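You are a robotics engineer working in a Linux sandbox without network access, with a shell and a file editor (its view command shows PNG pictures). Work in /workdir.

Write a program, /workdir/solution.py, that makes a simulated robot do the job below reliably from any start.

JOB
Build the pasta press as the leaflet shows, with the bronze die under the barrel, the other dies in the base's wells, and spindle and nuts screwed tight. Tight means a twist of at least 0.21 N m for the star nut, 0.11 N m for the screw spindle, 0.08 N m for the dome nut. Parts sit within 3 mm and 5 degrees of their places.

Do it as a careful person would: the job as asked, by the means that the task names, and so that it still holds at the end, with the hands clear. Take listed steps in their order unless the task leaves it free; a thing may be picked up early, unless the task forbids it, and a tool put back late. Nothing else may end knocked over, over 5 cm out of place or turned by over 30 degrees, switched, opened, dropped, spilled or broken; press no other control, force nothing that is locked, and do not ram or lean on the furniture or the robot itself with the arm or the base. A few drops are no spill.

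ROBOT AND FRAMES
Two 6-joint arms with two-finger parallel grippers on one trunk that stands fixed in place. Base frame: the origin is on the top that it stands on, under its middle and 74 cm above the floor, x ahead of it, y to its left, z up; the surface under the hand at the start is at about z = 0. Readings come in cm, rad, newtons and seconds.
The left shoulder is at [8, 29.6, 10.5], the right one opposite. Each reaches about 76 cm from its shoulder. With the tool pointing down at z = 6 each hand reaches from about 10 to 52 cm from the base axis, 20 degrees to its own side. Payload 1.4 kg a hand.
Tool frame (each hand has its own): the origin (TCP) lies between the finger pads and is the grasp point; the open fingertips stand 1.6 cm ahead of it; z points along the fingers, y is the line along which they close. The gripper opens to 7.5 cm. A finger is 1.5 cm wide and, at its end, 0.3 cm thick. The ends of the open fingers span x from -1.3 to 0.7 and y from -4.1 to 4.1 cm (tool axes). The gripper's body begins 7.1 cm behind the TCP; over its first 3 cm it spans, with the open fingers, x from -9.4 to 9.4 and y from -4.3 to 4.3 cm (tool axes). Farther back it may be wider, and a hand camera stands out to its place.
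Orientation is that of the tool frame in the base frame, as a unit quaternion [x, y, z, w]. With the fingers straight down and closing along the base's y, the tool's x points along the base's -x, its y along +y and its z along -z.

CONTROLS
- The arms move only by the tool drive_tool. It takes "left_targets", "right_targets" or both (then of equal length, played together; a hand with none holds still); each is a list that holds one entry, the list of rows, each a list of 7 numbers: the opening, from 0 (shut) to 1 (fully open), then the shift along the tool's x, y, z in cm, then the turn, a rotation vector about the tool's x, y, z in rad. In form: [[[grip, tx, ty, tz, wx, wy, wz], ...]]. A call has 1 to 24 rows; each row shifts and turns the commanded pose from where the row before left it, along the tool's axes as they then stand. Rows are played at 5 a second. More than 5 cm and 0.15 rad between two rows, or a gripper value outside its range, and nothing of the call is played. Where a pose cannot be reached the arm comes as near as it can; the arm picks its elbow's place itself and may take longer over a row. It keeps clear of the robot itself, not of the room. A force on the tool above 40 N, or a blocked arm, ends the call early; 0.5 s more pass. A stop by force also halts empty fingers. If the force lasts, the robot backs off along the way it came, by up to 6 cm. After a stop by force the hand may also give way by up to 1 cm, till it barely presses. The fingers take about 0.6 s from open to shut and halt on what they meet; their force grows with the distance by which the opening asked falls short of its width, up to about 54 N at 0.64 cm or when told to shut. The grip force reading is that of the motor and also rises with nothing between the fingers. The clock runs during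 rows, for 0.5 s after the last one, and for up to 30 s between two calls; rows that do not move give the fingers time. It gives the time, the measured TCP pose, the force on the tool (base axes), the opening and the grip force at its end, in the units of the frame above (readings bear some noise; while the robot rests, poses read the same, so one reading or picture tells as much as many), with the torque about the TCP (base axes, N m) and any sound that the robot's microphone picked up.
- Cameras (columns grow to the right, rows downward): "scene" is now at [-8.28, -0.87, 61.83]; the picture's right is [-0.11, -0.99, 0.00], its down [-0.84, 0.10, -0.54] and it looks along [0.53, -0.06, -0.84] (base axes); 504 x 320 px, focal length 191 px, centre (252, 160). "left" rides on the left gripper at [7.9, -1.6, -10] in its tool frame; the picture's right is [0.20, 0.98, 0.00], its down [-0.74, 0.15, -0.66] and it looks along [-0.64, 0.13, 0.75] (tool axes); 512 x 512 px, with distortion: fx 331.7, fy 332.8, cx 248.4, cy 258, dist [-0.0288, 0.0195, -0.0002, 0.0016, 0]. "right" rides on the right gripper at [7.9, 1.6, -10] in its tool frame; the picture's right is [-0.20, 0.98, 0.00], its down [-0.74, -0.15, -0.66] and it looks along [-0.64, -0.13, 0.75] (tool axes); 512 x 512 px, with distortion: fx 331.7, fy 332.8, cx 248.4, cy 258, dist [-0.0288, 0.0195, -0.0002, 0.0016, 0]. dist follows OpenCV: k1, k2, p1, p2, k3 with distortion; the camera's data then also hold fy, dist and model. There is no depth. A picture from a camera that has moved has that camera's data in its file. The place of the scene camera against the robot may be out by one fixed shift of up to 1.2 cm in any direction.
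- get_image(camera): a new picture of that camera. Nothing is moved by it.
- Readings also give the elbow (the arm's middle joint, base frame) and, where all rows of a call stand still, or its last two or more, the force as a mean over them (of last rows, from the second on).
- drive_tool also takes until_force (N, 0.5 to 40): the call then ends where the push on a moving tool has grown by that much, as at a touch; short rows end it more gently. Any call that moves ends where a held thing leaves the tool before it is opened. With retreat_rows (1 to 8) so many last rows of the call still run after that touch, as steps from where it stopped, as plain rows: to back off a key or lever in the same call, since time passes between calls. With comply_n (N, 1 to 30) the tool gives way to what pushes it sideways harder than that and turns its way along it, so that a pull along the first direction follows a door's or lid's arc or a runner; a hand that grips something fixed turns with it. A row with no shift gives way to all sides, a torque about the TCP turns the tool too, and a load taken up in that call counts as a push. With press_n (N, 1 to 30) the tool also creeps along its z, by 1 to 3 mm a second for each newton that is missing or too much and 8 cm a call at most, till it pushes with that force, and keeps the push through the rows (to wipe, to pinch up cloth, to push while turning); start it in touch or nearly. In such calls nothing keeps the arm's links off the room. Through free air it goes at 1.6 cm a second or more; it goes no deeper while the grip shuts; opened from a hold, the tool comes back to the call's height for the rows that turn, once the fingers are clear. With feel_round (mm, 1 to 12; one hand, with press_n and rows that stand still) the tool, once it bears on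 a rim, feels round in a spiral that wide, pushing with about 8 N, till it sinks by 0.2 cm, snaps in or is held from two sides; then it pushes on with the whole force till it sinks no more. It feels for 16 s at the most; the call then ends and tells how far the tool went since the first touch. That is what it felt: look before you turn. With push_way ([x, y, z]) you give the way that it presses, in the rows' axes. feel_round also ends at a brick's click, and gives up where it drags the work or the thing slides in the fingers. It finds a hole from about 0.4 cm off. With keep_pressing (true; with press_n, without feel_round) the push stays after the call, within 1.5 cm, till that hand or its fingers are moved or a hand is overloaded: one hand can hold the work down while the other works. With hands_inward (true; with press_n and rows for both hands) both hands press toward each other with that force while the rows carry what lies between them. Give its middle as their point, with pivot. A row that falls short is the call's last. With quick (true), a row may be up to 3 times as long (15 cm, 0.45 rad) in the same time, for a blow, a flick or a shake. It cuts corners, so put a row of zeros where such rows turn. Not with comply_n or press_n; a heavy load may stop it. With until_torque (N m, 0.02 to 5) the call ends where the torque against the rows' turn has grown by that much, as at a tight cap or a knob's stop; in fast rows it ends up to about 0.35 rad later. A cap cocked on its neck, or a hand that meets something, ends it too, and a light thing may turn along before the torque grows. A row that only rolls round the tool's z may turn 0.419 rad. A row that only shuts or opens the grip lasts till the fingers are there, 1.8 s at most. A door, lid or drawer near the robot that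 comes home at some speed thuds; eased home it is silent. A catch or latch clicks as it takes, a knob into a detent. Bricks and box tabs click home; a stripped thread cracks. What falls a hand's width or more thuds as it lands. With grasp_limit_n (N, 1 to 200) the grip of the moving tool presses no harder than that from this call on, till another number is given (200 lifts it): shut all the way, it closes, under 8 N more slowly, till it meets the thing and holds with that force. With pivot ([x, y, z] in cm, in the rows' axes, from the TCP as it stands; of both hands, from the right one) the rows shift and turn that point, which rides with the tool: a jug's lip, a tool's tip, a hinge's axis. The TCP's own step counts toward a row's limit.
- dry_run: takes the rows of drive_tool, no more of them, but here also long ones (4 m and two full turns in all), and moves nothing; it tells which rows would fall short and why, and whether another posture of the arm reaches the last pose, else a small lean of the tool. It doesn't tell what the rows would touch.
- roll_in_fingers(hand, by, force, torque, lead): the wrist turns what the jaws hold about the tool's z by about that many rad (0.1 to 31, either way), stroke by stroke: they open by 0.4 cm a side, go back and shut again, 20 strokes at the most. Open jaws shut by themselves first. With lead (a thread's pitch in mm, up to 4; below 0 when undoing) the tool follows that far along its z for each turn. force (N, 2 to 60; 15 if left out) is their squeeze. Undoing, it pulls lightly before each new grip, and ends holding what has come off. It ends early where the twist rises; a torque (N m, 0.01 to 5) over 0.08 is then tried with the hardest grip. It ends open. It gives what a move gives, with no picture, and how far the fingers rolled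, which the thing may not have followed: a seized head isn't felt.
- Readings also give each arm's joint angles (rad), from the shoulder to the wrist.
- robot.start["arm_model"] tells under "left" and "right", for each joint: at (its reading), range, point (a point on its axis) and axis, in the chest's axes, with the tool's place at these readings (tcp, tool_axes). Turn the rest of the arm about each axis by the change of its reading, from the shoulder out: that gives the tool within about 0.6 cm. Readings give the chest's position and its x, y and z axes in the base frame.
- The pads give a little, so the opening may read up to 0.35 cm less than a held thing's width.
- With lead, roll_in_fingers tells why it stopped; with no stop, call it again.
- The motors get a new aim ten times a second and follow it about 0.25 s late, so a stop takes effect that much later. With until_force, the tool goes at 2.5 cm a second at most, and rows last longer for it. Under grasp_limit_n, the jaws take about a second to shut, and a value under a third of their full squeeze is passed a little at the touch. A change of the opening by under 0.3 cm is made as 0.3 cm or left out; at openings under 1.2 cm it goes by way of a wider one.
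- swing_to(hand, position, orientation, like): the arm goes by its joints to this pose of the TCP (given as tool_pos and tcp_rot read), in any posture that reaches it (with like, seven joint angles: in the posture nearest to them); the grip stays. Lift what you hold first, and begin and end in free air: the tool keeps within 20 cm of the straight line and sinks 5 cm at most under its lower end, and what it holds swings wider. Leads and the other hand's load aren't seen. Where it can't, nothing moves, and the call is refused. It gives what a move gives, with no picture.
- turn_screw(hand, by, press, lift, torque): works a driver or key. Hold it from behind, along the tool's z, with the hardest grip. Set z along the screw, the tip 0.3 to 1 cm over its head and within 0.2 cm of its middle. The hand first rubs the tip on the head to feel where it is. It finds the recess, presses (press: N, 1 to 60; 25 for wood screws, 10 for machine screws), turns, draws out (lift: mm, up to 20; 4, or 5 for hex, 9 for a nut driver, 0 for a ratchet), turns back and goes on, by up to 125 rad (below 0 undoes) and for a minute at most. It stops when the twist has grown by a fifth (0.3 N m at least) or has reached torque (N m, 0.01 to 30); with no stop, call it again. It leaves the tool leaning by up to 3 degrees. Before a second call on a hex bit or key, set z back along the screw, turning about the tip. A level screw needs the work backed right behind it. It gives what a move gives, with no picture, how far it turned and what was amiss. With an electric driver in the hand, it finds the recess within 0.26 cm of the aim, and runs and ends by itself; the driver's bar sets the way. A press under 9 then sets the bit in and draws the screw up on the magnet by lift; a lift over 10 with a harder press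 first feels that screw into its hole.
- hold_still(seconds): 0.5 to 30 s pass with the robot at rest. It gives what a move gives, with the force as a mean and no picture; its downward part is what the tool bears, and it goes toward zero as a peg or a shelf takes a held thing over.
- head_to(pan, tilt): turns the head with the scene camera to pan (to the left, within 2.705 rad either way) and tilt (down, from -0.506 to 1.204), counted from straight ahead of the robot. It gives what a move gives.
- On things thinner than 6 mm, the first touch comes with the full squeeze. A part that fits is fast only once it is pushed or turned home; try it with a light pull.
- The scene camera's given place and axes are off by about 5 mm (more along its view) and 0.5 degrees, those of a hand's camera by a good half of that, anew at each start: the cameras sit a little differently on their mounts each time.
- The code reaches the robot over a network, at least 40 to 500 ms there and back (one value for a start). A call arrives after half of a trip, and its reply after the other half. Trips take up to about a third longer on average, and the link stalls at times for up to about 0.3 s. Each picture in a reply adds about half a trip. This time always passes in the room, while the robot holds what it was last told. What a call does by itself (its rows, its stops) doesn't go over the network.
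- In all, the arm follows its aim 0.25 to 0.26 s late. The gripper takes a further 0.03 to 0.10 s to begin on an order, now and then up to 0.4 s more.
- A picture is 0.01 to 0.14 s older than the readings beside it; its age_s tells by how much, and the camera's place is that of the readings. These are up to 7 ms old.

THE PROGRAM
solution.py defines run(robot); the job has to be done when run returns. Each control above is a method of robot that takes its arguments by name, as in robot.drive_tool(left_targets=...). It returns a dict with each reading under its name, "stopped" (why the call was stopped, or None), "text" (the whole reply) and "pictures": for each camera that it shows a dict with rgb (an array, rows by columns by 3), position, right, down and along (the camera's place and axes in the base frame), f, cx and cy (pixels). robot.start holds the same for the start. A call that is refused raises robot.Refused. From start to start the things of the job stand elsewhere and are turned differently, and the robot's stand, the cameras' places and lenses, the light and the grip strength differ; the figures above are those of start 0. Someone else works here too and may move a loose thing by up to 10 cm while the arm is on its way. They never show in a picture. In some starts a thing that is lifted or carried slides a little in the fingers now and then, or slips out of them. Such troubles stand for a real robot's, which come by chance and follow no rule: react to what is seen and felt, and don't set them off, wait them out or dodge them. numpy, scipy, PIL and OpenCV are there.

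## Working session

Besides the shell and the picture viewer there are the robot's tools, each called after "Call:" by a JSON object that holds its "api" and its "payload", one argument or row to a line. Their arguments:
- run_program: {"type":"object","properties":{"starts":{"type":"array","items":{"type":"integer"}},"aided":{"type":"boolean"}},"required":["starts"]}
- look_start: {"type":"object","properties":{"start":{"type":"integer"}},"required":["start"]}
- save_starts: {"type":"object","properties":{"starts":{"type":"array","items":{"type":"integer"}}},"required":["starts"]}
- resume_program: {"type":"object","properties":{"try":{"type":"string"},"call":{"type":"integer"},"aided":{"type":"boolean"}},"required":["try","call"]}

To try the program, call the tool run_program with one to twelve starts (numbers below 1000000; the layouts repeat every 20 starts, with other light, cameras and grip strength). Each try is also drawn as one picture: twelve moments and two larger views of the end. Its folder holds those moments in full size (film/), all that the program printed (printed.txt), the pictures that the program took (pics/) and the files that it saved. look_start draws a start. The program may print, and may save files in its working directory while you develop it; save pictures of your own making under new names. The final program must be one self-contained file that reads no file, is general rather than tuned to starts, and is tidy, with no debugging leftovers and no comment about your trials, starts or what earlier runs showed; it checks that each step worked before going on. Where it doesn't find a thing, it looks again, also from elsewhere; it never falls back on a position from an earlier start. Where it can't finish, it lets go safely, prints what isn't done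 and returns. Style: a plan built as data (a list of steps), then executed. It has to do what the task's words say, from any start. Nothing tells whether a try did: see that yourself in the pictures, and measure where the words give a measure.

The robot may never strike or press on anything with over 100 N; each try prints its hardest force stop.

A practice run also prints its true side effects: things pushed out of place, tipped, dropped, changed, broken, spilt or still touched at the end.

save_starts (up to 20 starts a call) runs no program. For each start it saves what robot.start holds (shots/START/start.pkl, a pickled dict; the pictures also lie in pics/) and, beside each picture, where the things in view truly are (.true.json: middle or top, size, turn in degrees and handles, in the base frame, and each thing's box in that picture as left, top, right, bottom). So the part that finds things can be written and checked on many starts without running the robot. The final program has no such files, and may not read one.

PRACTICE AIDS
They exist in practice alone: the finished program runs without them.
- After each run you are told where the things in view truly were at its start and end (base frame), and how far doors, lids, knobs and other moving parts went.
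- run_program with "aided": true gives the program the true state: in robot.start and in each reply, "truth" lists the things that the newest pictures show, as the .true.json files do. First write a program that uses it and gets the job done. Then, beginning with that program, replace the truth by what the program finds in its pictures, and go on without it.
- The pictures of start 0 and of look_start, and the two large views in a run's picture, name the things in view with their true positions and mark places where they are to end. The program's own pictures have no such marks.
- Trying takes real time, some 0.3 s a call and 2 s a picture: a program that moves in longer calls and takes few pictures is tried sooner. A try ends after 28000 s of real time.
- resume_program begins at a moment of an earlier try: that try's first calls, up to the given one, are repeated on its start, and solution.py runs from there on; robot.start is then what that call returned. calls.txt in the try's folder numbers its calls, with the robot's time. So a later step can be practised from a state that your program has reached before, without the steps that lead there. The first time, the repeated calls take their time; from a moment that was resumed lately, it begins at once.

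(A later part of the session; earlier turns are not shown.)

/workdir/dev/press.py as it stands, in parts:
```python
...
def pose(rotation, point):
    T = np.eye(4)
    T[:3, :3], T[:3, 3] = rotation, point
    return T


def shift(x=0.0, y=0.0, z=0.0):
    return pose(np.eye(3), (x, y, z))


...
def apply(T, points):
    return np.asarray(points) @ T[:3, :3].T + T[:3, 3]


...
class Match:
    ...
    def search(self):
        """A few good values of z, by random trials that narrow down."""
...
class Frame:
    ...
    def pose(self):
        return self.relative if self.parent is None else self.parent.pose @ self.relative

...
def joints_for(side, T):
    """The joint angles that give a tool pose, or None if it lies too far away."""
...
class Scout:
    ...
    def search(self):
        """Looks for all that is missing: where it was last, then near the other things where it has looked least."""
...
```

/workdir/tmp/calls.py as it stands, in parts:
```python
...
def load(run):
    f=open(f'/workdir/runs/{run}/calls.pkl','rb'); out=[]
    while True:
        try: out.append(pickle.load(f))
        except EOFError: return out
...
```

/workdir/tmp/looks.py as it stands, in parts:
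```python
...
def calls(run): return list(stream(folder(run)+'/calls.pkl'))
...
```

```bash
cd /workdir/tmp && cat > g7.py <<'E'
from looks import *
import re,glob
f=glob.glob('/workdir/runs/030_start149/**/probe.pkl',recursive=True)[0]; P=pickle.load(open(f,'rb'))
rows=[]
for name,cam,p,u,Ts,text,oq in P:
    m=re.search(r'\(row (\d+): ([^;]*); short by ([\d.]+)',text); s=SIDES[name]
    if not m or 'body' not in m.group(2) or int(m.group(1))<=9: continue
    k=int(m.group(1))-8; T=shift(*(u*float(m.group(3))))@Ts[k]
    probe=np.array([8.7,1.7*s,-10.9]) if cam else np.array([0,0,1.5]); c=apply(T,probe)
    R=T[:3,:3]@np.array([[-.2*s,.98,0],[-.74,-.15*s,-.66],[-.64,-.13*s,.75]]).T
    rows.append((cam,p[2],c.round(1),np.hypot(*c[:2]).round(1),round(np.degrees(np.arctan2(u[1],u[0]))),(-u@R).round(1) if cam else (-u@T[:3,:3]).round(1),m.group(3)))
for r in sorted(rows,key=lambda r:r[:2]):
    if r[1]<=18: print(*r)
E
python3 g7.py
```

```text
False 2.0 [ 4.1 -6.1  2. ] 7.4 -54 [-0.1 -1.   0.2] 0.5
False 2.0 [-0.3 -6.1  2. ] 6.1 -91 [-0.5  0.4  0.8] 1.1
False 2.0 [6.3 0.2 2. ] 6.3 2 [-0.5  0.5  0.7] 0.6
False 2.0 [ 6.4 -2.3  2. ] 6.9 -19 [-0.4 -0.7  0.6] 1.1
False 2.0 [6.1 1.1 2. ] 6.1 10 [-0.5 -0.4  0.8] 0.4
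False 2.0 [10.  -6.9  2. ] 12.2 -34 [-0.4  0.7  0.6] 0.4
False 2.0 [ 5.6 -3.3  2. ] 6.5 -30 [-0.5  0.6  0.7] 0.7
False 2.0 [4.3 3.4 2. ] 5.5 37 [-0.6 -0.1  0.8] 0.7
False 2.0 [5.4 2.9 2. ] 6.2 27 [-0.6 -0.4  0.7] 0.4
False 2.0 [6.2 0.3 2. ] 6.2 3 [-0.5  0.5  0.7] 0.5
False 2.0 [6.1 3.  2. ] 6.8 25 [-0.4  0.7  0.6] 1.0
False 3.0 [ 6.7 -0.7  3. ] 6.7 -6 [-0.4  0.6  0.7] 1.1
False 3.0 [ 5.5 -4.6  3. ] 7.2 -38 [-0.3 -0.8  0.5] 0.5
False 3.0 [2.9 5.6 3. ] 6.3 60 [-0.6  0.3  0.7] 0.5
False 3.0 [3.9 4.4 3. ] 5.8 46 [-0.6 -0.1  0.8] 1.1
False 3.0 [6.6 0.3 3. ] 6.6 3 [-0.6  0.5  0.7] 1.0
False 4.0 [4.6 4.2 4. ] 6.2 39 [-0.7  0.2  0.7] 0.6
False 4.0 [-2.2 -6.3  4. ] 6.7 -105 [-0.6 -0.4  0.7] 0.5
False 4.0 [6.9 1.2 4. ] 7.0 9 [-0.3  0.7  0.6] 0.5
False 6.0 [2.8 4.5 6. ] 5.2 51 [-0.1  1.   0.2] 0.7
False 6.0 [4.6 2.5 6. ] 5.2 25 [-0.2  0.9  0.4] 0.9
False 6.0 [ 4.3 -0.   6. ] 4.3 0 [-0.4  0.5  0.8] 1.1
False 6.0 [3.4 3.9 6. ] 5.2 43 [-0.1  0.9  0.3] 0.7
False 8.0 [ 4.9 -0.9  8. ] 5.0 -8 [-0.1 -0.8  0.6] 1.0
False 8.0 [3.6 3.8 8. ] 5.2 40 [-0.1  1.   0.2] 1.0
False 8.0 [3.8 3.5 8. ] 5.2 36 [-0.   1.   0.3] 1.0
False 8.0 [ 5.  -2.1  8. ] 5.4 -19 [-0. -1.  0.] 0.4
False 8.0 [ 3.7 -3.8  8. ] 5.3 -38 [0.6 0.8 0.1] 1.1
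False 8.0 [ 4.  -3.5  8. ] 5.3 -35 [-0.3 -0.9  0.4] 1.1
False 8.0 [-0.2  3.8  8. ] 3.8 78 [-0.5 -0.4  0.8] 0.9
False 8.0 [ 2.6 -4.6  8. ] 5.3 -52 [-0.2 -1.   0.3] 0.9
False 8.0 [4.4 0.9 8. ] 4.5 9 [-0.4 -0.6  0.7] 0.5
False 8.0 [ 2.1 -3.5  8. ] 4.1 -48 [-0.6 -0.1  0.8] 0.7
False 10.0 [-2.2 -2.9 10. ] 3.6 -108 [-0.6 -0.3  0.8] 1.0
False 10.0 [ 4.2 -1.  10. ] 4.3 -10 [-0.1  0.8  0.6] 0.6
False 10.0 [-1.1  2.2 10. ] 2.5 85 [-0.5 -0.3  0.8] 1.2
False 10.0 [ 3.8 -3.2 10. ] 4.9 -32 [-0.1 -1.   0.2] 1.0
False 12.0 [ 0.8  4.1 12. ] 4.1 60 [-0.   1.  -0.1] 0.7
False 12.0 [ 0.9  3.4 12. ] 3.5 54 [-0.1  1.   0.2] 1.2
False 12.0 [ 2.5 -2.  12. ] 3.2 -26 [-0.1 -0.9  0.4] 0.5
False 12.0 [ 1.9  2.9 12. ] 3.4 40 [-0.   1.   0.3] 0.5
False 12.0 [ 1.6 -3.1 12. ] 3.4 -44 [-0.1 -0.9  0.4] 0.4
False 15.0 [ 1.8 -1.7 15. ] 2.4 -24 [ 0.  -1.   0.1] 1.1
False 15.0 [ 1.7  0.6 15. ] 1.8 9 [-0.2 -0.9  0.3] 0.7
False 15.0 [-2.5  2.8 15. ] 3.8 102 [-0.6  0.1  0.8] 0.9
False 15.0 [-1.1 -2.2 15. ] 2.5 -69 [-0.6 -0.3  0.7] 0.4
False 15.0 [ 1.1 -2.6 15. ] 2.8 -41 [-0.  -1.   0.1] 1.0
False 15.0 [ 1.3  2.5 15. ] 2.8 37 [-0.   1.   0.1] 1.1
False 15.0 [ 1.7 -0.8 15. ] 1.8 -12 [-0.2  0.9  0.4] 0.7
False 15.0 [ 1.3  2.5 15. ] 2.8 38 [-0.  -1.   0.1] 1.1
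False 15.0 [-1.6 -2.  15. ] 2.6 -81 [-0.6 -0.   0.8] 1.0
False 18.0 [ 0.2 -0.5 18. ] 0.6 -12 [-0.4  0.7  0.6] 0.6
False 18.0 [ 0.5  1.9 18. ] 1.9 33 [-0.   1.   0.3] 0.4
False 18.0 [ 0.2  2.4 18. ] 2.4 43 [-0.   1.   0.2] 0.5
False 18.0 [-0.  -0.7 18. ] 0.7 -16 [-0.2  0.7  0.7] 0.4
False 18.0 [ 1.2 -0.5 18. ] 1.3 -9 [-0.  1. -0.] 0.6
True 3.0 [ 4.8 -5.   3. ] 6.9 -44 [ 0.9 -0.1 -0.4] 1.2
True 3.0 [6.4 2.9 3. ] 7.0 23 [-0.8  0.1 -0.6] 0.4
True 4.0 [ 4.2 -5.5  4. ] 6.9 -49 [ 0.9  0.2 -0.4] 1.2
True 4.0 [5.5 4.2 4. ] 7.0 35 [-1.  -0.2 -0.1] 0.4
True 4.0 [ 5.  -4.8  4. ] 6.9 -41 [ 0.5  0.2 -0.9] 1.3
True 4.0 [6.2 3.3 4. ] 7.0 26 [-1.  -0.2  0.2] 0.5
True 6.0 [5.6 1.5 6. ] 5.7 13 [ 0.9 -0.1 -0.4] 0.5
True 6.0 [2.1 4.7 6. ] 5.1 58 [-0.9 -0.2 -0.4] 0.5
True 6.0 [-1.3 -6.2  6. ] 6.3 -95 [-0.8 -0.  -0.6] 1.2
True 6.0 [4.5 2.5 6. ] 5.1 26 [-0.9 -0.1 -0.4] 0.8
True 6.0 [ 4.5 -3.7  6. ] 5.8 -35 [ 0.1 -0.2 -1. ] 0.4
True 6.0 [ 5.1 -3.2  6. ] 6.0 -28 [-0.9  0.1 -0.4] 0.7
True 6.0 [8.4 7.2 6. ] 11.0 38 [ 0.5 -0.2 -0.8] 0.6
True 6.0 [2.  4.8 6. ] 5.2 60 [-0.8 -0.2 -0.6] 0.5
True 6.0 [ 2.2 -5.3  6. ] 5.8 -60 [ 1.  -0.1  0.1] 1.1
True 8.0 [-0.3 -4.9  8. ] 5.0 -82 [ 1.  -0.1  0. ] 1.0
True 8.0 [-1.6  4.5  8. ] 4.8 98 [ 0.8 -0.1 -0.6] 0.5
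True 8.0 [3.3 3.6 8. ] 4.8 40 [-0.8  0.  -0.5] 0.6
True 8.0 [4.6 1.8 8. ] 4.9 18 [ 0.6 -0.  -0.8] 0.9
True 8.0 [-1.6 -4.5  8. ] 4.7 -97 [-0.8 -0.  -0.6] 0.5
True 8.0 [ 4.7 -1.5  8. ] 4.9 -15 [ 1.  -0.3  0.1] 0.9
True 8.0 [2.4 4.3 8. ] 4.9 52 [-0.8  0.  -0.6] 0.5
True 10.0 [ 2.3  4.2 10. ] 4.8 50 [-0.3 -0.4 -0.9] 0.5
True 10.0 [ 4.2  1.1 10. ] 4.3 11 [-0.1  0.1 -1. ] 0.6
True 10.0 [ 0.7 -4.3 10. ] 4.4 -65 [ 0.9 -0.2 -0.3] 0.8
True 10.0 [ 4.2  0.1 10. ] 4.2 1 [ 0.7 -0.4 -0.6] 0.5
True 10.0 [ 2.6  3.7 10. ] 4.5 43 [-0.1 -0.4 -0.9] 0.4
True 12.0 [ 1.5 -2.9 12. ] 3.2 -43 [ 0.4 -0.4 -0.8] 1.2
True 12.0 [ 2.1  1.9 12. ] 2.8 28 [-0.4  0.1 -0.9] 1.1
True 12.0 [ 2.4  1.9 12. ] 3.1 26 [-0.4 -0.1 -0.9] 0.4
True 12.0 [-1.9  3.5 12. ] 4.0 96 [ 0.8 -0.  -0.6] 0.5
True 12.0 [ 0.4 -3.1 12. ] 3.1 -57 [ 0.2 -0.  -1. ] 0.7
True 12.0 [ 1. -3. 12.] 3.1 -50 [ 0.8  0.  -0.6] 0.9
True 12.0 [-2.   3.4 12. ] 3.9 98 [ 0.8 -0.3 -0.5] 0.4
True 12.0 [ 0.7  3.  12. ] 3.1 53 [-0.9 -0.1 -0.4] 0.8
True 12.0 [-2.   3.4 12. ] 3.9 97 [ 0.6 -0.4 -0.7] 0.4
True 15.0 [ 0.9  1.8 15. ] 2.0 32 [-0.8 -0.4 -0.4] 0.4
True 15.0 [-0.5  3.3 15. ] 3.3 67 [-1.  0.  0.] 0.6
True 15.0 [-0.8 -3.4 15. ] 3.5 -72 [ 0.9 -0.3 -0.2] 0.6
True 15.0 [ 1.7  1.3 15. ] 2.2 20 [ 1.  -0.1 -0.1] 0.9
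True 18.0 [ 0.2 -1.8 18. ] 1.8 -36 [ 0.2 -0.6 -0.7] 1.1
True 18.0 [ 2.1 -4.2 18. ] 4.7 -44 [ 1.  -0.  -0.1] 1.1
True 18.0 [-2.4 -3.1 18. ] 3.9 -91 [-1.  -0.1 -0.3] 1.1
True 18.0 [ 0.6  1.1 18. ] 1.2 21 [-0.7 -0.2 -0.6] 1.1
True 18.0 [ 0.4  1.1 18. ] 1.1 22 [-0.3 -0.5 -0.8] 0.9
True 18.0 [-0.8 -2.9 18. ] 3.0 -63 [ 1.  -0.1  0.1] 1.3
True 18.0 [ 0.2  2.3 18. ] 2.3 42 [-1.   0.1  0.2] 0.4
True 18.0 [ 0.2  2.2 18. ] 2.3 41 [-1.  -0.2 -0.1] 0.4
True 18.0 [ 0.9  1.1 18. ] 1.4 20 [-1.   0.  -0.3] 0.4
True 18.0 [ 0.5  1.9 18. ] 1.9 34 [-1.  -0.2 -0.1] 0.4
True 18.0 [ 0.2 -0.9 18. ] 0.9 -20 [-0.2  0.3 -0.9] 0.7
True 18.0 [ 0.3  1.7 18. ] 1.7 32 [-1.  -0.2  0.1] 1.1
```

```bash
cd /workdir && grep -v "option\|sight\|slack" runs/031_start162/log.txt | cut -c1-210 | awk '/STEP 2/{f=1} /STEP 4/{f=0} f'
```

```text
  26  107.9 STEP 2 short pillar
  26  107.9 grasp left 0.37 62 False
  28  117.0    travel left [0.2 -1.5 0.4 mm 0.4 0.3 0.0 deg]
  29  117.0    look left rack 0.92 d3.7; long pillar 0.94 d3.7; long pillar 1.00 d3.7; short pillar 0.93 d4.0
  32  120.6    look left rack 0.84 d0.6; washer 0.84 d0.7; washer 0.76 d0.7; long pillar 0.95 d0.6; long pillar 0.95 d0.6; short pillar 0.93 d0.6
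  33  124.1    approach [ 1.25 -0.44  0.25]
  34  125.2 gripped 1.89 off [-1.0 -0.3 1.0 mm 0.0 -0.3 -0.1 deg]
  37  134.8    travel left [3.4 0.8 1.4 mm -0.3 1.0 0.3 deg]
  38  140.2    travel right [0.5 -0.6 0.2 mm 0.1 0.0 0.3 deg]
  40  140.2    look left right base 0.93 d1.8; leaflet 1.00 d2.1; short pillar 0.97 d2.6
  41  144.0    approach [-0.26  0.59 -3.29]
  42  146.6    approach [-0.09  0.7   0.95]
  43  149.1    approach [-0.4  -0.47  3.  ]
  45  149.1    look left right base 0.96 d0.3; leaflet 1.00 d0.7; short pillar 0.96 d0.4
  45  149.1 miss [0.3 -1.1 4.3 mm -0.1 0.2 -0.0 deg] sd [0.4 0.5 0.4 mm 0.4 0.4 0.9 deg]
  46  152.8    approach [-0.   -0.94 -0.96]
  47  155.4    approach [-0.09 -1.29 -0.77]
  48  158.1    approach [0.23 0.97 0.47]
  50  158.1    look left right base 0.95 d0.6; leaflet 1.00 d0.5; short pillar 0.97 d0.2
  50  158.1 miss [0.0 -0.1 1.2 mm -0.1 -0.1 -0.2 deg] sd [0.4 0.4 0.4 mm 0.3 0.3 0.9 deg]
  51  161.6 in 0.01
  53  161.6    look left right base 1.00 d0.2; leaflet 1.00 d0.3; short pillar 0.96 d0.3
  53  161.6 seen [-0.0 -0.2 0.0 mm -0.1 -0.1 0.0 deg]
  54  166.6 STOPPED stopped in row 12 (left hand): the force on the tool changed by as much as was asked; the commanded pose now lies on the row's line, as far along as the tool got
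  54  166.6 TROUBLE the left arm stopped in row 12 (left hand): the force on the tool changed by as much as was asked; the commanded pose now lies on the row's line, as far along as the tool got
  54  166.6 SAVED 2 real 362 cpu 46
  56  170.7 STOPPED stopped in row 8 (left hand): the force on the tool changed by as much as was asked; the commanded pose now lies on the row's line, as far along as the tool got
  56  170.7 TROUBLE the left arm stopped in row 8 (left hand): the force on the tool changed by as much as was asked; the commanded pose now lies on the row's line, as far along as the tool got
  56  170.7 SAVED 2 real 371 cpu 46
  60  181.5    travel left [0.5 0.0 -0.1 mm -0.0 0.2 -0.1 deg]
  61  186.2    travel right [2.2 -2.0 -1.3 mm 0.4 -0.6 0.9 deg]
  62  186.2    look scene rack 0.83 d0.5; base 0.80 d0.4; die plate 0.90 d0.5; crosshead 0.93 d0.5; wheel 0.84 d0.5; barrel 0.93 d0.5; piston 0.82 d0.5; white die 0.96 d0.5; steel die 0.94 d0.6; bronze die 0.99
  64  195.7    travel left [0.2 -0.5 -0.8 mm -0.1 0.1 0.1 deg]
  65  195.7    look left base 0.92 d2.3; short pillar 0.83 d3.7
  68  201.9     truth short pillar [10.4  6.3  2.9] -> [10.2  6.5  2.8] tilt 0
  69  201.9    look left base 0.95 d0.9; short pillar 0.93 d3.9
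  69  201.9 grasp right 0.47 62 False
  71  212.3    travel right [1.3 -9.9 -5.8 mm 1.3 0.3 0.6 deg]
  72  212.3    look right rack 0.75 d1.5; spindle 0.75 d1.6; long pillar 0.96 d1.5; short pillar 0.83 d1.4
  75  215.6    look right rack 0.70 d0.4; spindle 0.66 d0.5; long pillar 0.94 d0.5; short pillar 0.83 d2.9
  76  219.2    approach [13.52 -3.39 13.95]
  77  222.2    approach [10.25  0.32 13.83]
  78  225.1    approach [ 9.48  0.88 13.55]
  79  226.2     truth short pillar [46.3 17.9  3.6] -> [46.3 18.2  3.6] tilt 8
  79  226.2 gripped 0.32 off [-15.3 -4.4 -2.9 mm 0.6 -2.3 -1.6 deg]
  79  226.2 forget short pillar
  79  226.2 TROUBLE the fingers missed the short pillar
  79  226.2 SAVED 2 real 496 cpu 51
  82  238.2    travel left [-1.1 0.7 0.6 mm 0.1 -0.0 0.1 deg]
  83  244.1     truth short pillar [46.3 18.2  3.6] -> [46.3 17.9  3.6] tilt 0
  84  246.4    travel right [2.2 -2.1 -1.6 mm 0.7 -0.4 0.8 deg]
  85  246.4    look scene rack 0.83 d0.5; base 0.80 d0.3; die plate 0.90 d0.3; crosshead 0.93 d0.3; wheel 0.84 d0.3; barrel 0.93 d0.3; piston 0.82 d0.3; white die 0.95 d0.3; steel die 0.94 d0.4; bronze die 0.99
  85  246.4 search ['short pillar'] [47.37 17.28  3.53]
  86  255.3    travel left [1.9 -2.7 -3.5 mm 0.2 -0.1 0.3 deg]
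  87  255.3    look left rack 0.72 d1.7; spindle 0.68 d1.7; washer 0.89 d1.9; washer 0.85 d1.7; long pillar 0.83 d1.7; long pillar 0.89 d1.7; leaflet 0.94 d1.7
  87  255.3 grasp left 0.83 62 False
  88  264.6    travel left [2.6 2.0 0.7 mm -0.3 0.1 0.7 deg]
  89  264.6    look left rack 0.81 d3.0; spindle 0.73 d3.0; long pillar 0.92 d3.1; short pillar 0.85 d3.9
  92  268.4    look left rack 0.80 d0.9; spindle 0.77 d0.8; long pillar 0.94 d0.9; short pillar 0.88 d1.0
  93  272.0    approach [-0.15 -0.84  0.31]
  94  273.1 gripped 1.78 off [0.2 -0.2 -0.7 mm 0.1 0.0 -0.2 deg]
  96  281.8    travel left [4.0 0.4 0.5 mm -0.2 0.8 0.3 deg]
  97  288.6    travel right [-0.5 -4.0 -1.3 mm 1.3 -0.6 0.3 deg]
  99  288.6    look left right base 0.95 d1.4; leaflet 1.00 d1.0; short pillar 0.95 d1.8
 100  292.7    approach [-1.13  1.21 -1.38]
 101  295.2    approach [ 0.23 -0.44 -0.69]
 103  295.2    look left right base 0.98 d0.2; leaflet 1.00 d0.5; short pillar 0.97 d0.3
 103  295.2 miss [0.8 0.3 -1.1 mm -0.2 0.1 0.3 deg] sd [0.4 0.4 0.3 mm 0.4 0.4 0.9 deg]
 104  298.6 in 0.13
 106  298.6    look left right base 1.00 d0.5; leaflet 1.00 d0.6; short pillar 0.95 d0.3
 106  298.6 seen [0.4 0.3 0.3 mm 0.3 -0.2 0.3 deg]
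 109  311.2 down [0.3 0.1 -0.1 mm 0.7 -0.5 0.5 deg]
 113  316.0    look left right base 0.90 d0.3; bronze die 0.95 d0.3; leaflet 1.00 d0.7; short pillar 0.98 d0.3
 113  316.0 check [0.01 0.01 0.  ]
 113  316.0 TRUE short pillar [ 0.02 -6.2   1.8 ] tilt 0 wanted [ 0.  -6.2  1.8]
 113  316.0 SAVED 3 real 726 cpu 67
 113  316.0 STEP 3 short pillar
 113  316.0 grasp right 0.87 62 False
 115  329.2    travel left [-0.2 0.4 0.1 mm 0.0 -0.3 -0.3 deg]
 116  334.7    travel right [3.0 -6.9 1.8 mm 1.1 0.4 0.2 deg]
 117  334.7    look right base 0.80 d1.1; short pillar 0.74 d1.3
 120  338.3    look right base 0.87 d0.9; short pillar 0.83 d1.1
 121  341.6    approach [ 6.95  1.63 -2.67]
 122  344.2    approach [ 2.85  0.42 -0.04]
 123  346.7    approach [1.38 0.06 0.43]
 124  347.8 gripped 1.89 off [0.7 -0.9 0.4 mm 0.2 0.0 0.1 deg]
 127  358.2    travel right [-0.3 -6.5 3.6 mm 1.2 0.2 -0.0 deg]
 128  363.3    travel left [1.8 -4.2 -0.7 mm 0.2 0.0 0.1 deg]
 130  363.3    look right left rack 0.89 d1.1; base 0.90 d1.1; short pillar 1.00 d2.8
 131  367.4    approach [ 7.87 -3.45 -2.54]
 132  369.9    approach [ 1.53 -1.34 -1.2 ]
 133  372.5    approach [ 0.43 -0.5  -0.17]
 135  372.5    look right left rack 0.90 d0.3; base 0.91 d0.4; short pillar 1.00 d0.2
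 135  372.5 miss [1.3 0.6 -0.9 mm -0.1 -0.0 -0.5 deg] sd [0.6 0.4 0.4 mm 0.3 0.6 0.9 deg]
 136  376.6    approach [-0.04 -0.01 -0.03]
 138  376.6    look right left rack 0.88 d0.4; base 0.91 d0.3; short pillar 1.00 d0.1
 138  376.6 miss [1.3 0.2 -0.6 mm -0.1 -0.2 -0.2 deg] sd [0.5 0.3 0.3 mm 0.3 0.5 0.9 deg]
 139  380.7    approach [-1.03  0.56 -1.93]
 140  383.3    approach [ 0.62 -0.19  1.36]
 141  385.8    approach [ 0.92 -0.22  0.29]
 143  385.8    look right left rack 0.93 d0.2; base 0.93 d0.2; short pillar 1.00 d0.0
 143  385.8 miss [0.9 0.9 -0.2 mm 0.0 0.1 -0.3 deg] sd [0.5 0.3 0.3 mm 0.2 0.5 0.9 deg]
 144  389.5 in 0.03
 146  389.5    look right left rack 0.88 d0.1; base 0.94 d0.1; short pillar 0.98 d0.2
 146  389.5 seen [-0.3 0.5 -0.2 mm 0.1 0.2 -0.3 deg]
 149  402.5 down [-1.9 0.7 0.6 mm 0.3 0.4 -0.3 deg]
 153  406.3    look right left rack 0.89 d0.8; base 0.96 d0.7; short pillar 0.92 d0.8
 153  406.3 check [ 0.04 -0.01  0.  ]
 153  406.3 TRUE short pillar [-0.01  6.11  1.8 ] tilt 0 wanted [0.  6.2 1.8]
 153  406.3 SAVED 4 real 977 cpu 80
```

```bash
cd /workdir/tmp && cat > t3.py <<'E'
"""command (tracked) against reading, per call: t3.py RUN a b"""
from looks import *
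run,a,b=sys.argv[1],int(sys.argv[2]),int(sys.argv[3]); C=calls(run)
rd=lambda r,h:pose(Rotation.from_quat(r[h+'_tcp_rot']).as_matrix(),r[h+'_tool_pos']); cmd={h:rd(C[0][2],h) for h in SIDES}
for nm,kw,r,n in C[1:]:
    for h in SIDES:
        if nm=='swing_to' and kw['hand']==h: cmd[h]=pose(Rotation.from_quat(kw['orientation']).as_matrix(),kw['position']); rows=[0]
        else:
            rows=kw.get(h+'_targets',[[]])[0]
            for row in rows: cmd[h]=cmd[h]@pose(Rotation.from_rotvec(row[4:]).as_matrix(),row[1:4])
        if not rows: continue
        T=rd(r,h); q=joints_for(SIDES[h],T); qc=joints_for(SIDES[h],cmd[h])
        if a<=n<=b: print(n,nm[:5],h,len(rows),T[:3,3].round(1),'cmd-pos',(10*(cmd[h]-T)[:3,3]).round(0),'q',q.round(2),'dq',None if qc is None else (1000*(qc-q)).round(0),'F',r[h+'_force'],r[h+'_wrist_torque'],{k:v for k,v in kw.items() if k.startswith('until')},'STOP'*bool(r['stopped']),[k for k in r if 'out of' in k])
        if r['stopped'] or any('out of' in k for k in r): cmd[h]=T
E
python3 t3.py 031_start162 50 84; python3 t3.py 031_start162 104 127
```

```text
51 drive left 8 [29.7  1.8 26.5] cmd-pos [-1. -0.  5.] q [ 1.   -0.31  1.87  0.53  1.93  0.25] dq [  5. -15.  10. -21.  10.  12.] F [2.8, -3.5, 3.7] [0.09, 0.04, -0.06] {}  []
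54 drive left 24 [30.2  1.8 24.6] cmd-pos [  -6.   -3. -127.] q [ 1.01 -0.4   2.13  0.22  1.97  0.24] dq [   8.  136.  310. -297.  -15.   24.] F [-0.8, 2.3, -0.2] [-0.04, -0.22, 0.04] {'until_force': 15} STOP []
55 drive left 2 [30.3  1.8 24.6] cmd-pos [-0. -1.  2.] q [ 1.01 -0.4   2.13  0.22  1.97  0.24] dq [ 1. -1. -4.  0.  0.  1.] F [-2.4, 2.9, -2.6] [-0.06, -0.25, 0.08] {}  []
56 drive left 24 [30.3  1.8 24.5] cmd-pos [  -8.   -4. -148.] q [ 1.01 -0.44  2.21  0.1   1.97  0.22] dq [   0.  204.  300. -292.  -43.   42.] F [-4.8, 4.5, -1.5] [0.04, -0.23, 0.04] {'until_force': 15} STOP []
57 drive left 2 [30.3  1.8 24.5] cmd-pos [ 0. -1.  2.] q [ 1.01 -0.44  2.21  0.1   1.97  0.22] dq [ 1. -0. -5. -0. -0.  1.] F [-3.7, 3.8, -3.5] [-0.01, -0.22, 0.06] {}  []
58 drive left 11 [30.4  1.8 29. ] cmd-pos [0. 0. 6.] q [ 1.01 -0.39  1.98  0.32  1.96  0.22] dq [-2. -6. -7. -5. -3. -5.] F [-2.7, 2.7, -5.1] [-0.07, -0.08, 0.08] {}  []
59 swing left 1 [30.4  1.8 29. ] cmd-pos [ 1. -0.  7.] q [ 1.01 -0.39  1.98  0.32  1.96  0.22] dq [ -2.  -7.  -5. -12.  -5.  -5.] F [-0.7, -1.6, -0.9] [-0.03, 0.04, 0.02] {}  []
60 drive left 24 [22. 42. 26.] cmd-pos [-2. -3.  6.] q [-0.71 -0.58  1.77  1.27  1.45 -0.14] dq [ -6.  -9. -19.  15. -12. -11.] F [1.2, -1.5, -4.1] [0.05, -0.04, 0.07] {}  []
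61 drive right 19 [ 21.7 -42.   26. ] cmd-pos [ 3. -3. -0.] q [-0.73 -0.6   1.78  1.26  1.45 -0.14] dq [ 10.   9.  -1. -11.  16.   7.] F [2.6, 0.5, 3.9] [0.13, 0.03, 0.06] {}  []
63 drive left 24 [19.8 10.7 11.8] cmd-pos [ 3. -3.  2.] q [ 1.26 -0.72  2.51  0.58  2.14  0.46] dq [  5.  -6.  13. -35.  27.  15.] F [1.3, -2.4, 2.2] [0.09, 0.01, -0.06] {}  []
64 drive left 9 [9.7 6.6 8.5] cmd-pos [ 1. -1.  0.] q [ 1.85 -0.75  2.73  0.37  2.36  0.65] dq [  1. -12.  17. -25.  15.   5.] F [0.4, -1.9, 3.0] [0.15, -0.04, -0.07] {}  []
66 drive left 4 [9.6 6.6 6. ] cmd-pos [ 1. -1. -0.] q [ 1.91 -0.74  2.89  0.13  2.46  0.63] dq [  8.   9.  13. -35.  21.  -9.] F [0.0, -0.8, 2.2] [0.1, 0.06, -0.04] {}  []
67 drive left 5 [9.6 6.3 5.6] cmd-pos [ 2.  2. -5.] q [ 1.91 -0.71  2.91  0.06  2.46  0.62] dq [  6.  13.  18. -23.  15.  -2.] F [-0.5, 2.3, 6.1] [0.61, 0.46, 0.03] {}  []
68 drive left 2 [9.6 6.3 5.6] cmd-pos [ 1.  3. -5.] q [ 1.91 -0.71  2.91  0.06  2.46  0.62] dq [  9.  16.  19. -22.  19.  -1.] F [-0.3, -0.4, -0.2] [0.02, -0.01, -0.01] {}  []
70 drive right 24 [50.2 -8.3 28.4] cmd-pos [ 0. 13.  4.] q [ 0.28  0.26  1.23  0.66  0.96 -0.22] dq [ 19.  16. -16. -23. -26.  -9.] F [-6.9, -1.9, -4.6] [-0.08, 0.12, -0.11] {}  []
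71 drive right 12 [47.  16.2 12. ] cmd-pos [-5. 13. -5.] q [ 0.69  0.8   1.05  0.34  0.87 -0.42] dq [ 23.  18.  -3. -33.   3. -12.] F [-6.7, -6.2, -1.8] [-0.05, 0.19, 0.03] {}  []
73 drive right 2 [46.6 16.2 10.7] cmd-pos [-15.  11.  20.] q [ 0.7   0.8   1.11  0.29  0.86 -0.42] dq [ 24. -38.  20. -28. -29.  -6.] F [6.7, 4.6, -1.0] [-0.08, 0.12, -0.08] {}  []
74 drive right 4 [46.4 16.4  7.9] cmd-pos [-14.   9. -14.] q [ 0.7   0.82  1.2   0.17  0.85 -0.42] dq [ 22.  22.  13. -17. -21.  -1.] F [1.0, 0.0, 2.0] [-0.15, 0.06, -0.07] {}  []
76 drive right 9 [47.2 16.9  8.3] cmd-pos [-16.   5. -31.] q [ 0.69  0.85  1.16  0.15  0.83 -0.39] dq [25. 35. 21.  9. 12. 11.] F [-0.3, -1.5, 3.8] [-0.08, 0.06, 0.11] {}  []
77 drive right 11 [46.9 17.3  8.3] cmd-pos [-23.   3. -41.] q [ 0.7   0.85  1.15  0.16  0.84 -0.39] dq [30. 39. 38. 18.  6. 11.] F [1.1, -1.2, 5.1] [-0.04, 0.09, 0.01] {}  []
78 drive right 11 [46.8 17.4  8.3] cmd-pos [-28.   2. -47.] q [ 0.7   0.85  1.16  0.14  0.84 -0.39] dq [34. 46. 34. 44.  6.  6.] F [0.4, -2.1, 6.0] [-0.02, 0.12, 0.07] {}  []
79 drive right 2 [46.4 17.7  8.4] cmd-pos [-28.  -2. -53.] q [ 0.71  0.85  1.16  0.14  0.82 -0.39] dq [32. 50. 38. 59. 16.  3.] F [-1.4, -3.8, 7.5] [0.02, 0.0, 0.01] {}  []
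80 drive right 2 [46.4 17.7  8.2] cmd-pos [-28.  -2. -52.] q [ 0.71  0.85  1.16  0.14  0.83 -0.39] dq [31. 47. 38. 58. 14.  4.] F [-0.6, -2.2, 6.5] [-0.03, 0.09, -0.02] {}  []
81 drive left 24 [26.3 16.7 15.8] cmd-pos [-2.  0. -0.] q [ 0.86 -0.71  2.36  0.67  2.07  0.32] dq [ -9.   9. -14.  22. -25. -17.] F [-1.7, 1.9, -2.7] [-0.13, -0.05, 0.08] {}  []
82 drive left 20 [22.1 42.1 26. ] cmd-pos [-2. -2.  3.] q [-0.72 -0.57  1.77  1.26  1.44 -0.15] dq [ -1.   3. -17.  21.  -6.  -5.] F [0.5, -2.9, -5.0] [0.06, -0.03, 0.08] {}  []
83 drive right 24 [ 34.5 -34.2  32.7] cmd-pos [-5.  1. -8.] q [-0.29 -0.37  1.53  1.06  1.32 -0.02] dq [  9.   3.   6.  29.  12. -16.] F [1.6, 0.1, 3.7] [0.08, -0.1, 0.04] {}  []
84 drive right 8 [ 21.7 -42.   26. ] cmd-pos [-3.  1. -4.] q [-0.72 -0.59  1.78  1.26  1.45 -0.14] dq [  4.   8.   2.  22.   7. -17.] F [2.3, 0.8, 4.1] [-0.02, -0.12, 0.04] {}  []
104 drive left 7 [29.7  1.8 26.4] cmd-pos [-0. -1.  5.] q [ 1.   -0.29  1.84  0.57  1.93  0.26] dq [  4. -21.  22. -36.   8.   8.] F [4.3, -3.2, 3.3] [0.12, 0.06, -0.09] {}  []
107 drive left 24 [29.6  1.6 12.2] cmd-pos [ 0. -2. -5.] q [ 1.01 -0.26  2.39  0.    1.94  0.27] dq [  1.  14.  15. -32.  -2.   5.] F [0.3, 0.2, 2.4] [0.1, 0.05, 0.02] {'until_force': 15}  []
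108 drive left 8 [29.6  1.5  8. ] cmd-pos [ 0. -1. -5.] q [ 1.01 -0.18  2.52 -0.21  1.94  0.27] dq [ -1.  17.   6. -17.  -2.   8.] F [0.3, 0.0, 2.7] [0.11, 0.05, 0.02] {'until_force': 15}  []
109 drive left 4 [29.6  1.6  7.2] cmd-pos [ 0.  0. -6.] q [ 1.01 -0.16  2.53 -0.24  1.95  0.27] dq [ -4.  18.   9. -19.  -4.   7.] F [0.7, 0.5, 3.3] [0.09, 0.04, -0.07] {}  []
110 drive left 2 [29.7  1.6  7.2] cmd-pos [-0. -0. -6.] q [ 1.01 -0.16  2.53 -0.24  1.94  0.27] dq [ -1.  18.   9. -18.  -1.   8.] F [-1.1, 0.0, 2.6] [0.13, 0.04, 0.05] {}  []
111 drive left 13 [27.2  2.8 10. ] cmd-pos [0. 3. 1.] q [ 1.1  -0.36  2.63 -0.25  2.04  0.25] dq [  1. -14.  17. -19.   9. -10.] F [3.4, -4.2, 1.5] [-0.02, 0.09, -0.04] {}  []
114 drive left 24 [36.4 18.2 30.4] cmd-pos [0. 1. 2.] q [ 0.35 -0.71  2.26  0.15  1.69  0.61] dq [ -5.   8. -22.  25.  -6. -10.] F [-2.6, -1.5, -4.9] [-0.09, -0.1, 0.06] {}  []
115 drive left 16 [22. 42. 26.] cmd-pos [-1. -2.  3.] q [-0.72 -0.58  1.77  1.26  1.44 -0.14] dq [ -0.  11. -23.  23.  -7. -11.] F [0.8, -1.3, -4.0] [0.05, -0.03, 0.06] {}  []
116 drive right 22 [10.   5.8 10.9] cmd-pos [-8. -1.  6.] q [ 1.38 -0.33  2.54 -0.17  1.39 -0.05] dq [ 22. -27.  11. -11.   4.  16.] F [2.9, 4.1, 1.5] [-0.08, 0.0, 0.06] {}  []
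118 drive right 2 [10.   5.8 10. ] cmd-pos [-6. -1. -2.] q [ 1.38 -0.31  2.57 -0.22  1.39 -0.04] dq [ 16.  -6.  15. -12.   3.  17.] F [1.2, -0.5, 3.8] [-0.1, -0.02, 0.08] {}  []
119 drive right 5 [10.1  5.9  7.1] cmd-pos [-7. -3. -4.] q [ 1.38 -0.23  2.65 -0.39  1.4  -0.04] dq [19. -5. 17. -8.  3. 16.] F [0.4, -0.1, 3.3] [-0.11, -0.02, 0.03] {}  []
121 drive right 9 [10.   5.9  6. ] cmd-pos [-8. -3. -2.] q [ 1.38 -0.18  2.68 -0.47  1.39 -0.04] dq [22. -9. 14.  0.  5. 11.] F [1.7, -0.4, 2.8] [-0.08, 0.02, 0.08] {}  []
122 drive right 9 [9.6 5.8 6.2] cmd-pos [-9. -3. -3.] q [ 1.39 -0.2   2.68 -0.45  1.39 -0.04] dq [25. -7. 17. -6.  7. 15.] F [1.0, -0.8, 3.5] [-0.15, -0.02, 0.1] {}  []
123 drive right 9 [9.4 5.8 6.3] cmd-pos [-9. -3. -4.] q [ 1.4  -0.21  2.69 -0.45  1.39 -0.04] dq [23. -4. 14. -1.  4. 17.] F [1.1, -1.0, 3.3] [-0.1, 0.01, 0.05] {}  []
124 drive right 2 [9.4 5.8 6.2] cmd-pos [-9. -3. -3.] q [ 1.4  -0.2   2.68 -0.45  1.39 -0.04] dq [23. -8. 15. -1.  3. 14.] F [0.6, -0.8, 2.6] [-0.08, -0.02, 0.07] {}  []
125 drive right 8 [ 9.5  5.5 11. ] cmd-pos [-8.  1. 14.] q [ 1.39 -0.35  2.56 -0.18  1.38 -0.04] dq [ 14. -30. -28.  40. -18.  -3.] F [0.8, 1.0, -4.5] [0.1, 0.03, -0.08] {}  []
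126 drive right 24 [30.2 13.1 29.8] cmd-pos [ 0. -0.  1.] q [1.22 0.29 1.12 0.77 2.18 0.46] dq [  3.  14. -27.  24.   9. -13.] F [-2.0, -7.2, -5.8] [0.1, 0.05, 0.06] {}  []
127 drive right 4 [30.5 13.1 28.8] cmd-pos [-3. -2. 12.] q [1.22 0.29 1.16 0.74 2.19 0.46] dq [  7. -29.  17. -27.   7.  -9.] F [1.3, 5.6, 4.6] [-0.04, 0.07, 0.04] {}  []
```

```bash
cd /workdir && grep -v "option\|sight\|slack" runs/031_start162/log.txt | cut -c1-230 | awk '/STEP 10/{f=1} /STEP 11/{f=0} f'; cd tmp; python3 t3.py 031_start162 245 275
```

```text
 246  619.1 STEP 10 crosshead
 246  619.1 grasp right 3.09 47 True
 247  639.0    travel left [-0.1 0.2 -0.5 mm -0.0 0.0 0.2 deg]
 248  642.8    travel right [1.8 -10.2 0.3 mm 1.1 0.3 0.6 deg]
 249  642.8    look right crosshead 0.90 d0.2
 252  646.3    look right crosshead 0.81 d0.4
 253  649.3    approach [10.94 11.22 12.71]
 254  651.8    approach [ 2.63 -4.71 -2.65]
 255  654.6    approach [ 1.47 -3.83 -2.94]
 256  656.2 gripped 2.97 off [3.2 -0.9 0.0 mm 0.3 0.4 0.3 deg]
 258  664.2    travel right [19.8 -12.1 7.3 mm 1.1 3.7 -0.3 deg]
 259  664.2    look right rack 0.84 d1.5; crosshead 0.77 d1.2
 263  669.8    look right rack 0.85 d1.0; crosshead 0.79 d0.9
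 263  669.8 grasp right 0.17 42 False
 264  675.5    travel right [-3.6 -10.5 3.5 mm 1.1 -0.5 0.5 deg]
 265  675.5    look right rack 0.81 d0.9; crosshead 0.82 d1.0
 268  679.1    look right rack 0.75 d1.4; crosshead 0.82 d1.9
 269  682.8    approach [12.39  3.79 11.78]
 270  685.8 STOPPED stopped in row 11 (right hand): the force on the tool passed its limit at 40 N (the readings are from after the stop); the commanded pose is now the measured one
 270  685.8 TROUBLE the right arm stopped in row 11 (right hand): the force on the tool passed its limit at 40 N (the readings are from after the stop); the commanded pose is now the measured one
 270  685.8 SAVED 10 real 1795 cpu 132
 274  699.6    travel right [-0.1 -1.4 -1.1 mm 0.1 -0.1 -0.0 deg]
 275  699.6    look scene rack 0.82 d0.5; base 0.76 d0.6; die plate 0.76 d0.6; crosshead 0.89 d1.1; wheel 0.84 d0.6; barrel 0.92 d0.6; piston 0.82 d0.6; white die 0.97 d0.6; steel die 0.94 d0.6; bronze die 0.98 d0.6; star nut 0.74
 275  699.6 grasp right 0.58 47 False
 277  714.0    travel right [2.1 -1.8 0.3 mm 0.2 0.2 -0.1 deg]
 278  714.0    look right rack 0.82 d1.3; crosshead 0.83 d1.9
 281  717.8    look right rack 0.80 d0.6; crosshead 0.79 d0.6
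 282  721.4    approach [-0.36 -0.33 -0.2 ]
 283  723.1 gripped 3.81 off [0.5 0.5 -0.3 mm 0.1 -0.0 0.1 deg]
 286  733.3    travel right [9.5 1.1 3.3 mm -0.3 2.2 1.0 deg]
 287  739.8    travel left [-0.4 1.6 1.4 mm -0.8 -0.5 0.2 deg]
 289  739.8    look right left base 0.87 d0.7; die plate 0.89 d0.7; long pillar 0.89 d0.7; long pillar 0.90 d0.5; leaflet 1.00 d0.7; crosshead 0.91 d2.7
 291  746.2    approach [-0.05 -0.07 -9.72]
 292  748.7    approach [-1.22 -3.69 -2.9 ]
 293  751.2    approach [-0.87 -3.04 -1.54]
 295  751.2    look right left base 0.89 d0.8; die plate 0.91 d0.8; long pillar 0.90 d0.8; long pillar 0.90 d0.8; leaflet 0.99 d0.8; crosshead 0.91 d0.4
 295  751.2 miss [-0.2 -4.2 -2.6 mm -0.6 0.4 -0.8 deg] sd [0.3 0.3 0.3 mm 0.1 0.2 0.2 deg]
 296  755.7    approach [-0.66 -1.1  -0.67]
 297  758.2    approach [ 0.05 -0.5  -0.66]
 299  758.2    look right left base 0.88 d0.2; die plate 0.90 d0.2; long pillar 0.92 d0.2; long pillar 0.88 d0.2; leaflet 0.99 d0.2; crosshead 0.90 d0.1
 299  758.2 miss [-0.2 -1.0 -1.1 mm -0.3 0.0 0.0 deg] sd [0.3 0.3 0.3 mm 0.1 0.2 0.2 deg]
 300  762.5 in -0.01
 302  762.5    look right left base 0.91 d0.3; die plate 0.89 d0.3; long pillar 0.93 d0.2; long pillar 0.86 d0.2; leaflet 0.99 d0.3; crosshead 0.91 d0.2
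 302  762.5 seen [-0.4 -0.6 -0.3 mm 0.2 -0.1 0.0 deg]
 304  768.0 down [0.2 0.9 0.4 mm 0.7 -0.8 0.2 deg]
 308  771.6    look right left base 0.88 d0.5; die plate 0.90 d0.6; long pillar 1.00 d0.6; long pillar 0.88 d0.6; leaflet 0.99 d0.5; crosshead 0.91 d0.7
 308  771.6 check [0.03 0.   0.  ]
 308  771.6 TRUE crosshead [ 0.   0.  18.2] tilt 0 wanted [ 0.   0.  18.2]
 308  771.6 SAVED 11 real 2099 cpu 148
247 drive left 20 [22. 42. 26.] cmd-pos [-1. -1.  3.] q [-0.71 -0.58  1.77  1.26  1.45 -0.15] dq [ -6.   7. -17.  16. -12.  -8.] F [0.8, -2.6, -4.7] [0.08, -0.07, 0.09] {}  []
248 drive right 14 [14.8 18.6  7.9] cmd-pos [-12.   1. -10.] q [ 1.34  0.33  1.82  0.15  1.39 -0.11] dq [ 25.  12.  18. -20.   4.  14.] F [0.4, -0.6, 2.5] [-0.09, 0.0, 0.11] {}  []
250 drive right 2 [14.8 18.7  6.8] cmd-pos [-12.  -1.  -8.] q [ 1.34  0.35  1.84  0.11  1.39 -0.11] dq [ 25.   6.  21. -19.   6.  13.] F [1.1, -0.1, 2.5] [-0.09, 0.04, 0.08] {}  []
251 drive right 5 [14.8 19.1  4.4] cmd-pos [-13.  -5. -14.] q [ 1.34  0.4   1.89 -0.01  1.39 -0.1 ] dq [ 25.  12.  26. -11.   6.  12.] F [0.3, -0.4, 3.5] [-0.08, 0.01, 0.05] {}  []
253 drive right 9 [14.8 19.9  4.4] cmd-pos [-13. -13. -24.] q [ 1.34  0.41  1.91 -0.08  1.38 -0.1 ] dq [25. 20. 30. 20. 14.  8.] F [0.3, -1.4, 5.1] [-0.08, 0.05, 0.05] {}  []
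254 drive right 9 [14.  18.3  2.8] cmd-pos [-13.  -6. -17.] q [ 1.35  0.41  1.92 -0.01  1.39 -0.1 ] dq [ 26.  19.  31. -20.   8.   9.] F [-0.4, -1.6, 8.8] [-0.23, -0.15, -0.12] {}  []
255 drive right 10 [13.9 18.4  2.8] cmd-pos [-13.  -5. -16.] q [ 1.36  0.41  1.93 -0.03  1.39 -0.1 ] dq [ 26.  21.  22. -13.   5.   8.] F [1.3, -2.3, 7.6] [-0.14, 0.04, 0.1] {}  []
256 drive right 2 [13.8 18.6  2.8] cmd-pos [-13.  -5. -15.] q [ 1.36  0.41  1.93 -0.04  1.39 -0.1 ] dq [25. 20. 20. -9.  3.  5.] F [0.9, -2.0, 5.1] [-0.25, -0.04, 0.07] {}  []
257 drive right 8 [13.9 17.2  5.6] cmd-pos [-8. 13. 35.] q [ 1.35  0.35  1.84  0.19  1.39 -0.1 ] dq [ 16. -46. -30. -12. -17.  -9.] F [0.3, 0.5, -5.6] [-0.03, 0.03, -0.06] {}  []
258 drive right 22 [20.2 23.6  3.8] cmd-pos [-8. 14. 14.] q [1.35 0.65 1.45 0.28 1.76 0.26] dq [ 25.   1. -31. -17.  21.  14.] F [-1.6, -8.7, -2.5] [-0.01, 0.09, 0.11] {}  []
260 drive right 4 [20.2 24.6  3. ] cmd-pos [-13.   2.  -8.] q [1.36 0.67 1.48 0.19 1.78 0.28] dq [ 25.   7.  24. -34.  11.  12.] F [0.9, -1.0, 2.7] [-0.06, -0.01, 0.08] {}  []
261 drive right 5 [20.2 24.8  2.8] cmd-pos [-13.   0. -15.] q [1.36 0.67 1.5  0.16 1.78 0.28] dq [ 24.  17.  29. -36.   8.   9.] F [0.9, -0.5, 5.6] [-0.3, 0.19, 0.13] {}  []
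262 drive right 2 [20.3 25.1  2.8] cmd-pos [-14.  -2. -15.] q [1.36 0.68 1.49 0.15 1.78 0.28] dq [ 24.  12.  32. -24.   8.  10.] F [1.3, 0.0, 3.4] [-0.13, 0.02, 0.1] {}  []
264 drive right 18 [24.4 29.3  8.1] cmd-pos [-9. -0. -9.] q [1.3  0.97 0.73 0.69 1.73 0.25] dq [  9.  16. -11.  22. -21.  -7.] F [-4.4, -13.1, -3.8] [0.1, -0.01, -0.07] {}  []
266 drive right 2 [24.7 29.1  7. ] cmd-pos [-8.  3. 20.] q [1.29 0.97 0.76 0.67 1.73 0.25] dq [ 10. -52.  40. -34. -18.  -6.] F [2.1, 11.7, 1.3] [-0.12, 0.01, -0.08] {}  []
267 drive right 4 [24.7 29.7  4.5] cmd-pos [-12.  -4. -20.] q [1.29 0.96 0.89 0.52 1.72 0.25] dq [16. 15. 28. -1. -6.  2.] F [0.0, 3.3, 3.9] [-0.11, 0.02, -0.02] {}  []
269 drive right 11 [24.6 29.9  4.4] cmd-pos [-15.  -4. -29.] q [1.29 0.96 0.91 0.49 1.73 0.26] dq [25. 30. 31. -4. 12.  9.] F [1.0, 0.1, 4.6] [-0.09, 0.13, 0.09] {}  []
270 drive right 11 [24.  29.5  3. ] cmd-pos [-18.  -3. -24.] q [1.3  0.97 0.92 0.5  1.73 0.26] dq [27. 20. 34. -7.  4. 13.] F [0.7, -0.9, -0.5] [0.03, 0.07, 0.04] {} STOP []
271 drive right 8 [24.2 29.5  7.1] cmd-pos [  0.  -2. -10.] q [1.3  0.97 0.76 0.66 1.73 0.25] dq [ -2.  20. -10.  14.  -6. -10.] F [-3.5, -12.8, -3.5] [0.08, 0.0, -0.07] {}  []
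272 swing right 1 [24.2 29.4  7.1] cmd-pos [  0.  -1. -10.] q [1.3  0.97 0.75 0.67 1.73 0.25] dq [-2. 17. -1.  1. -5. -9.] F [-2.9, -12.8, -3.1] [0.11, -0.01, -0.05] {}  []
273 drive right 24 [ 46.8 -18.7  33. ] cmd-pos [-5. -3. -6.] q [ 0.29 -0.01  1.32  0.79  1.62 -0.  ] dq [-12.  -7.  10.  26. -23. -15.] F [4.3, 1.6, 4.5] [0.06, -0.1, -0.06] {}  []
274 drive right 15 [ 21.9 -42.1  26.1] cmd-pos [-3.  5. -5.] q [-0.72 -0.58  1.77  1.27  1.45 -0.15] dq [ 2. -7. 14. 16. -9. -4.] F [2.4, 0.5, 3.0] [-0.08, -0.05, -0.08] {}  []
```

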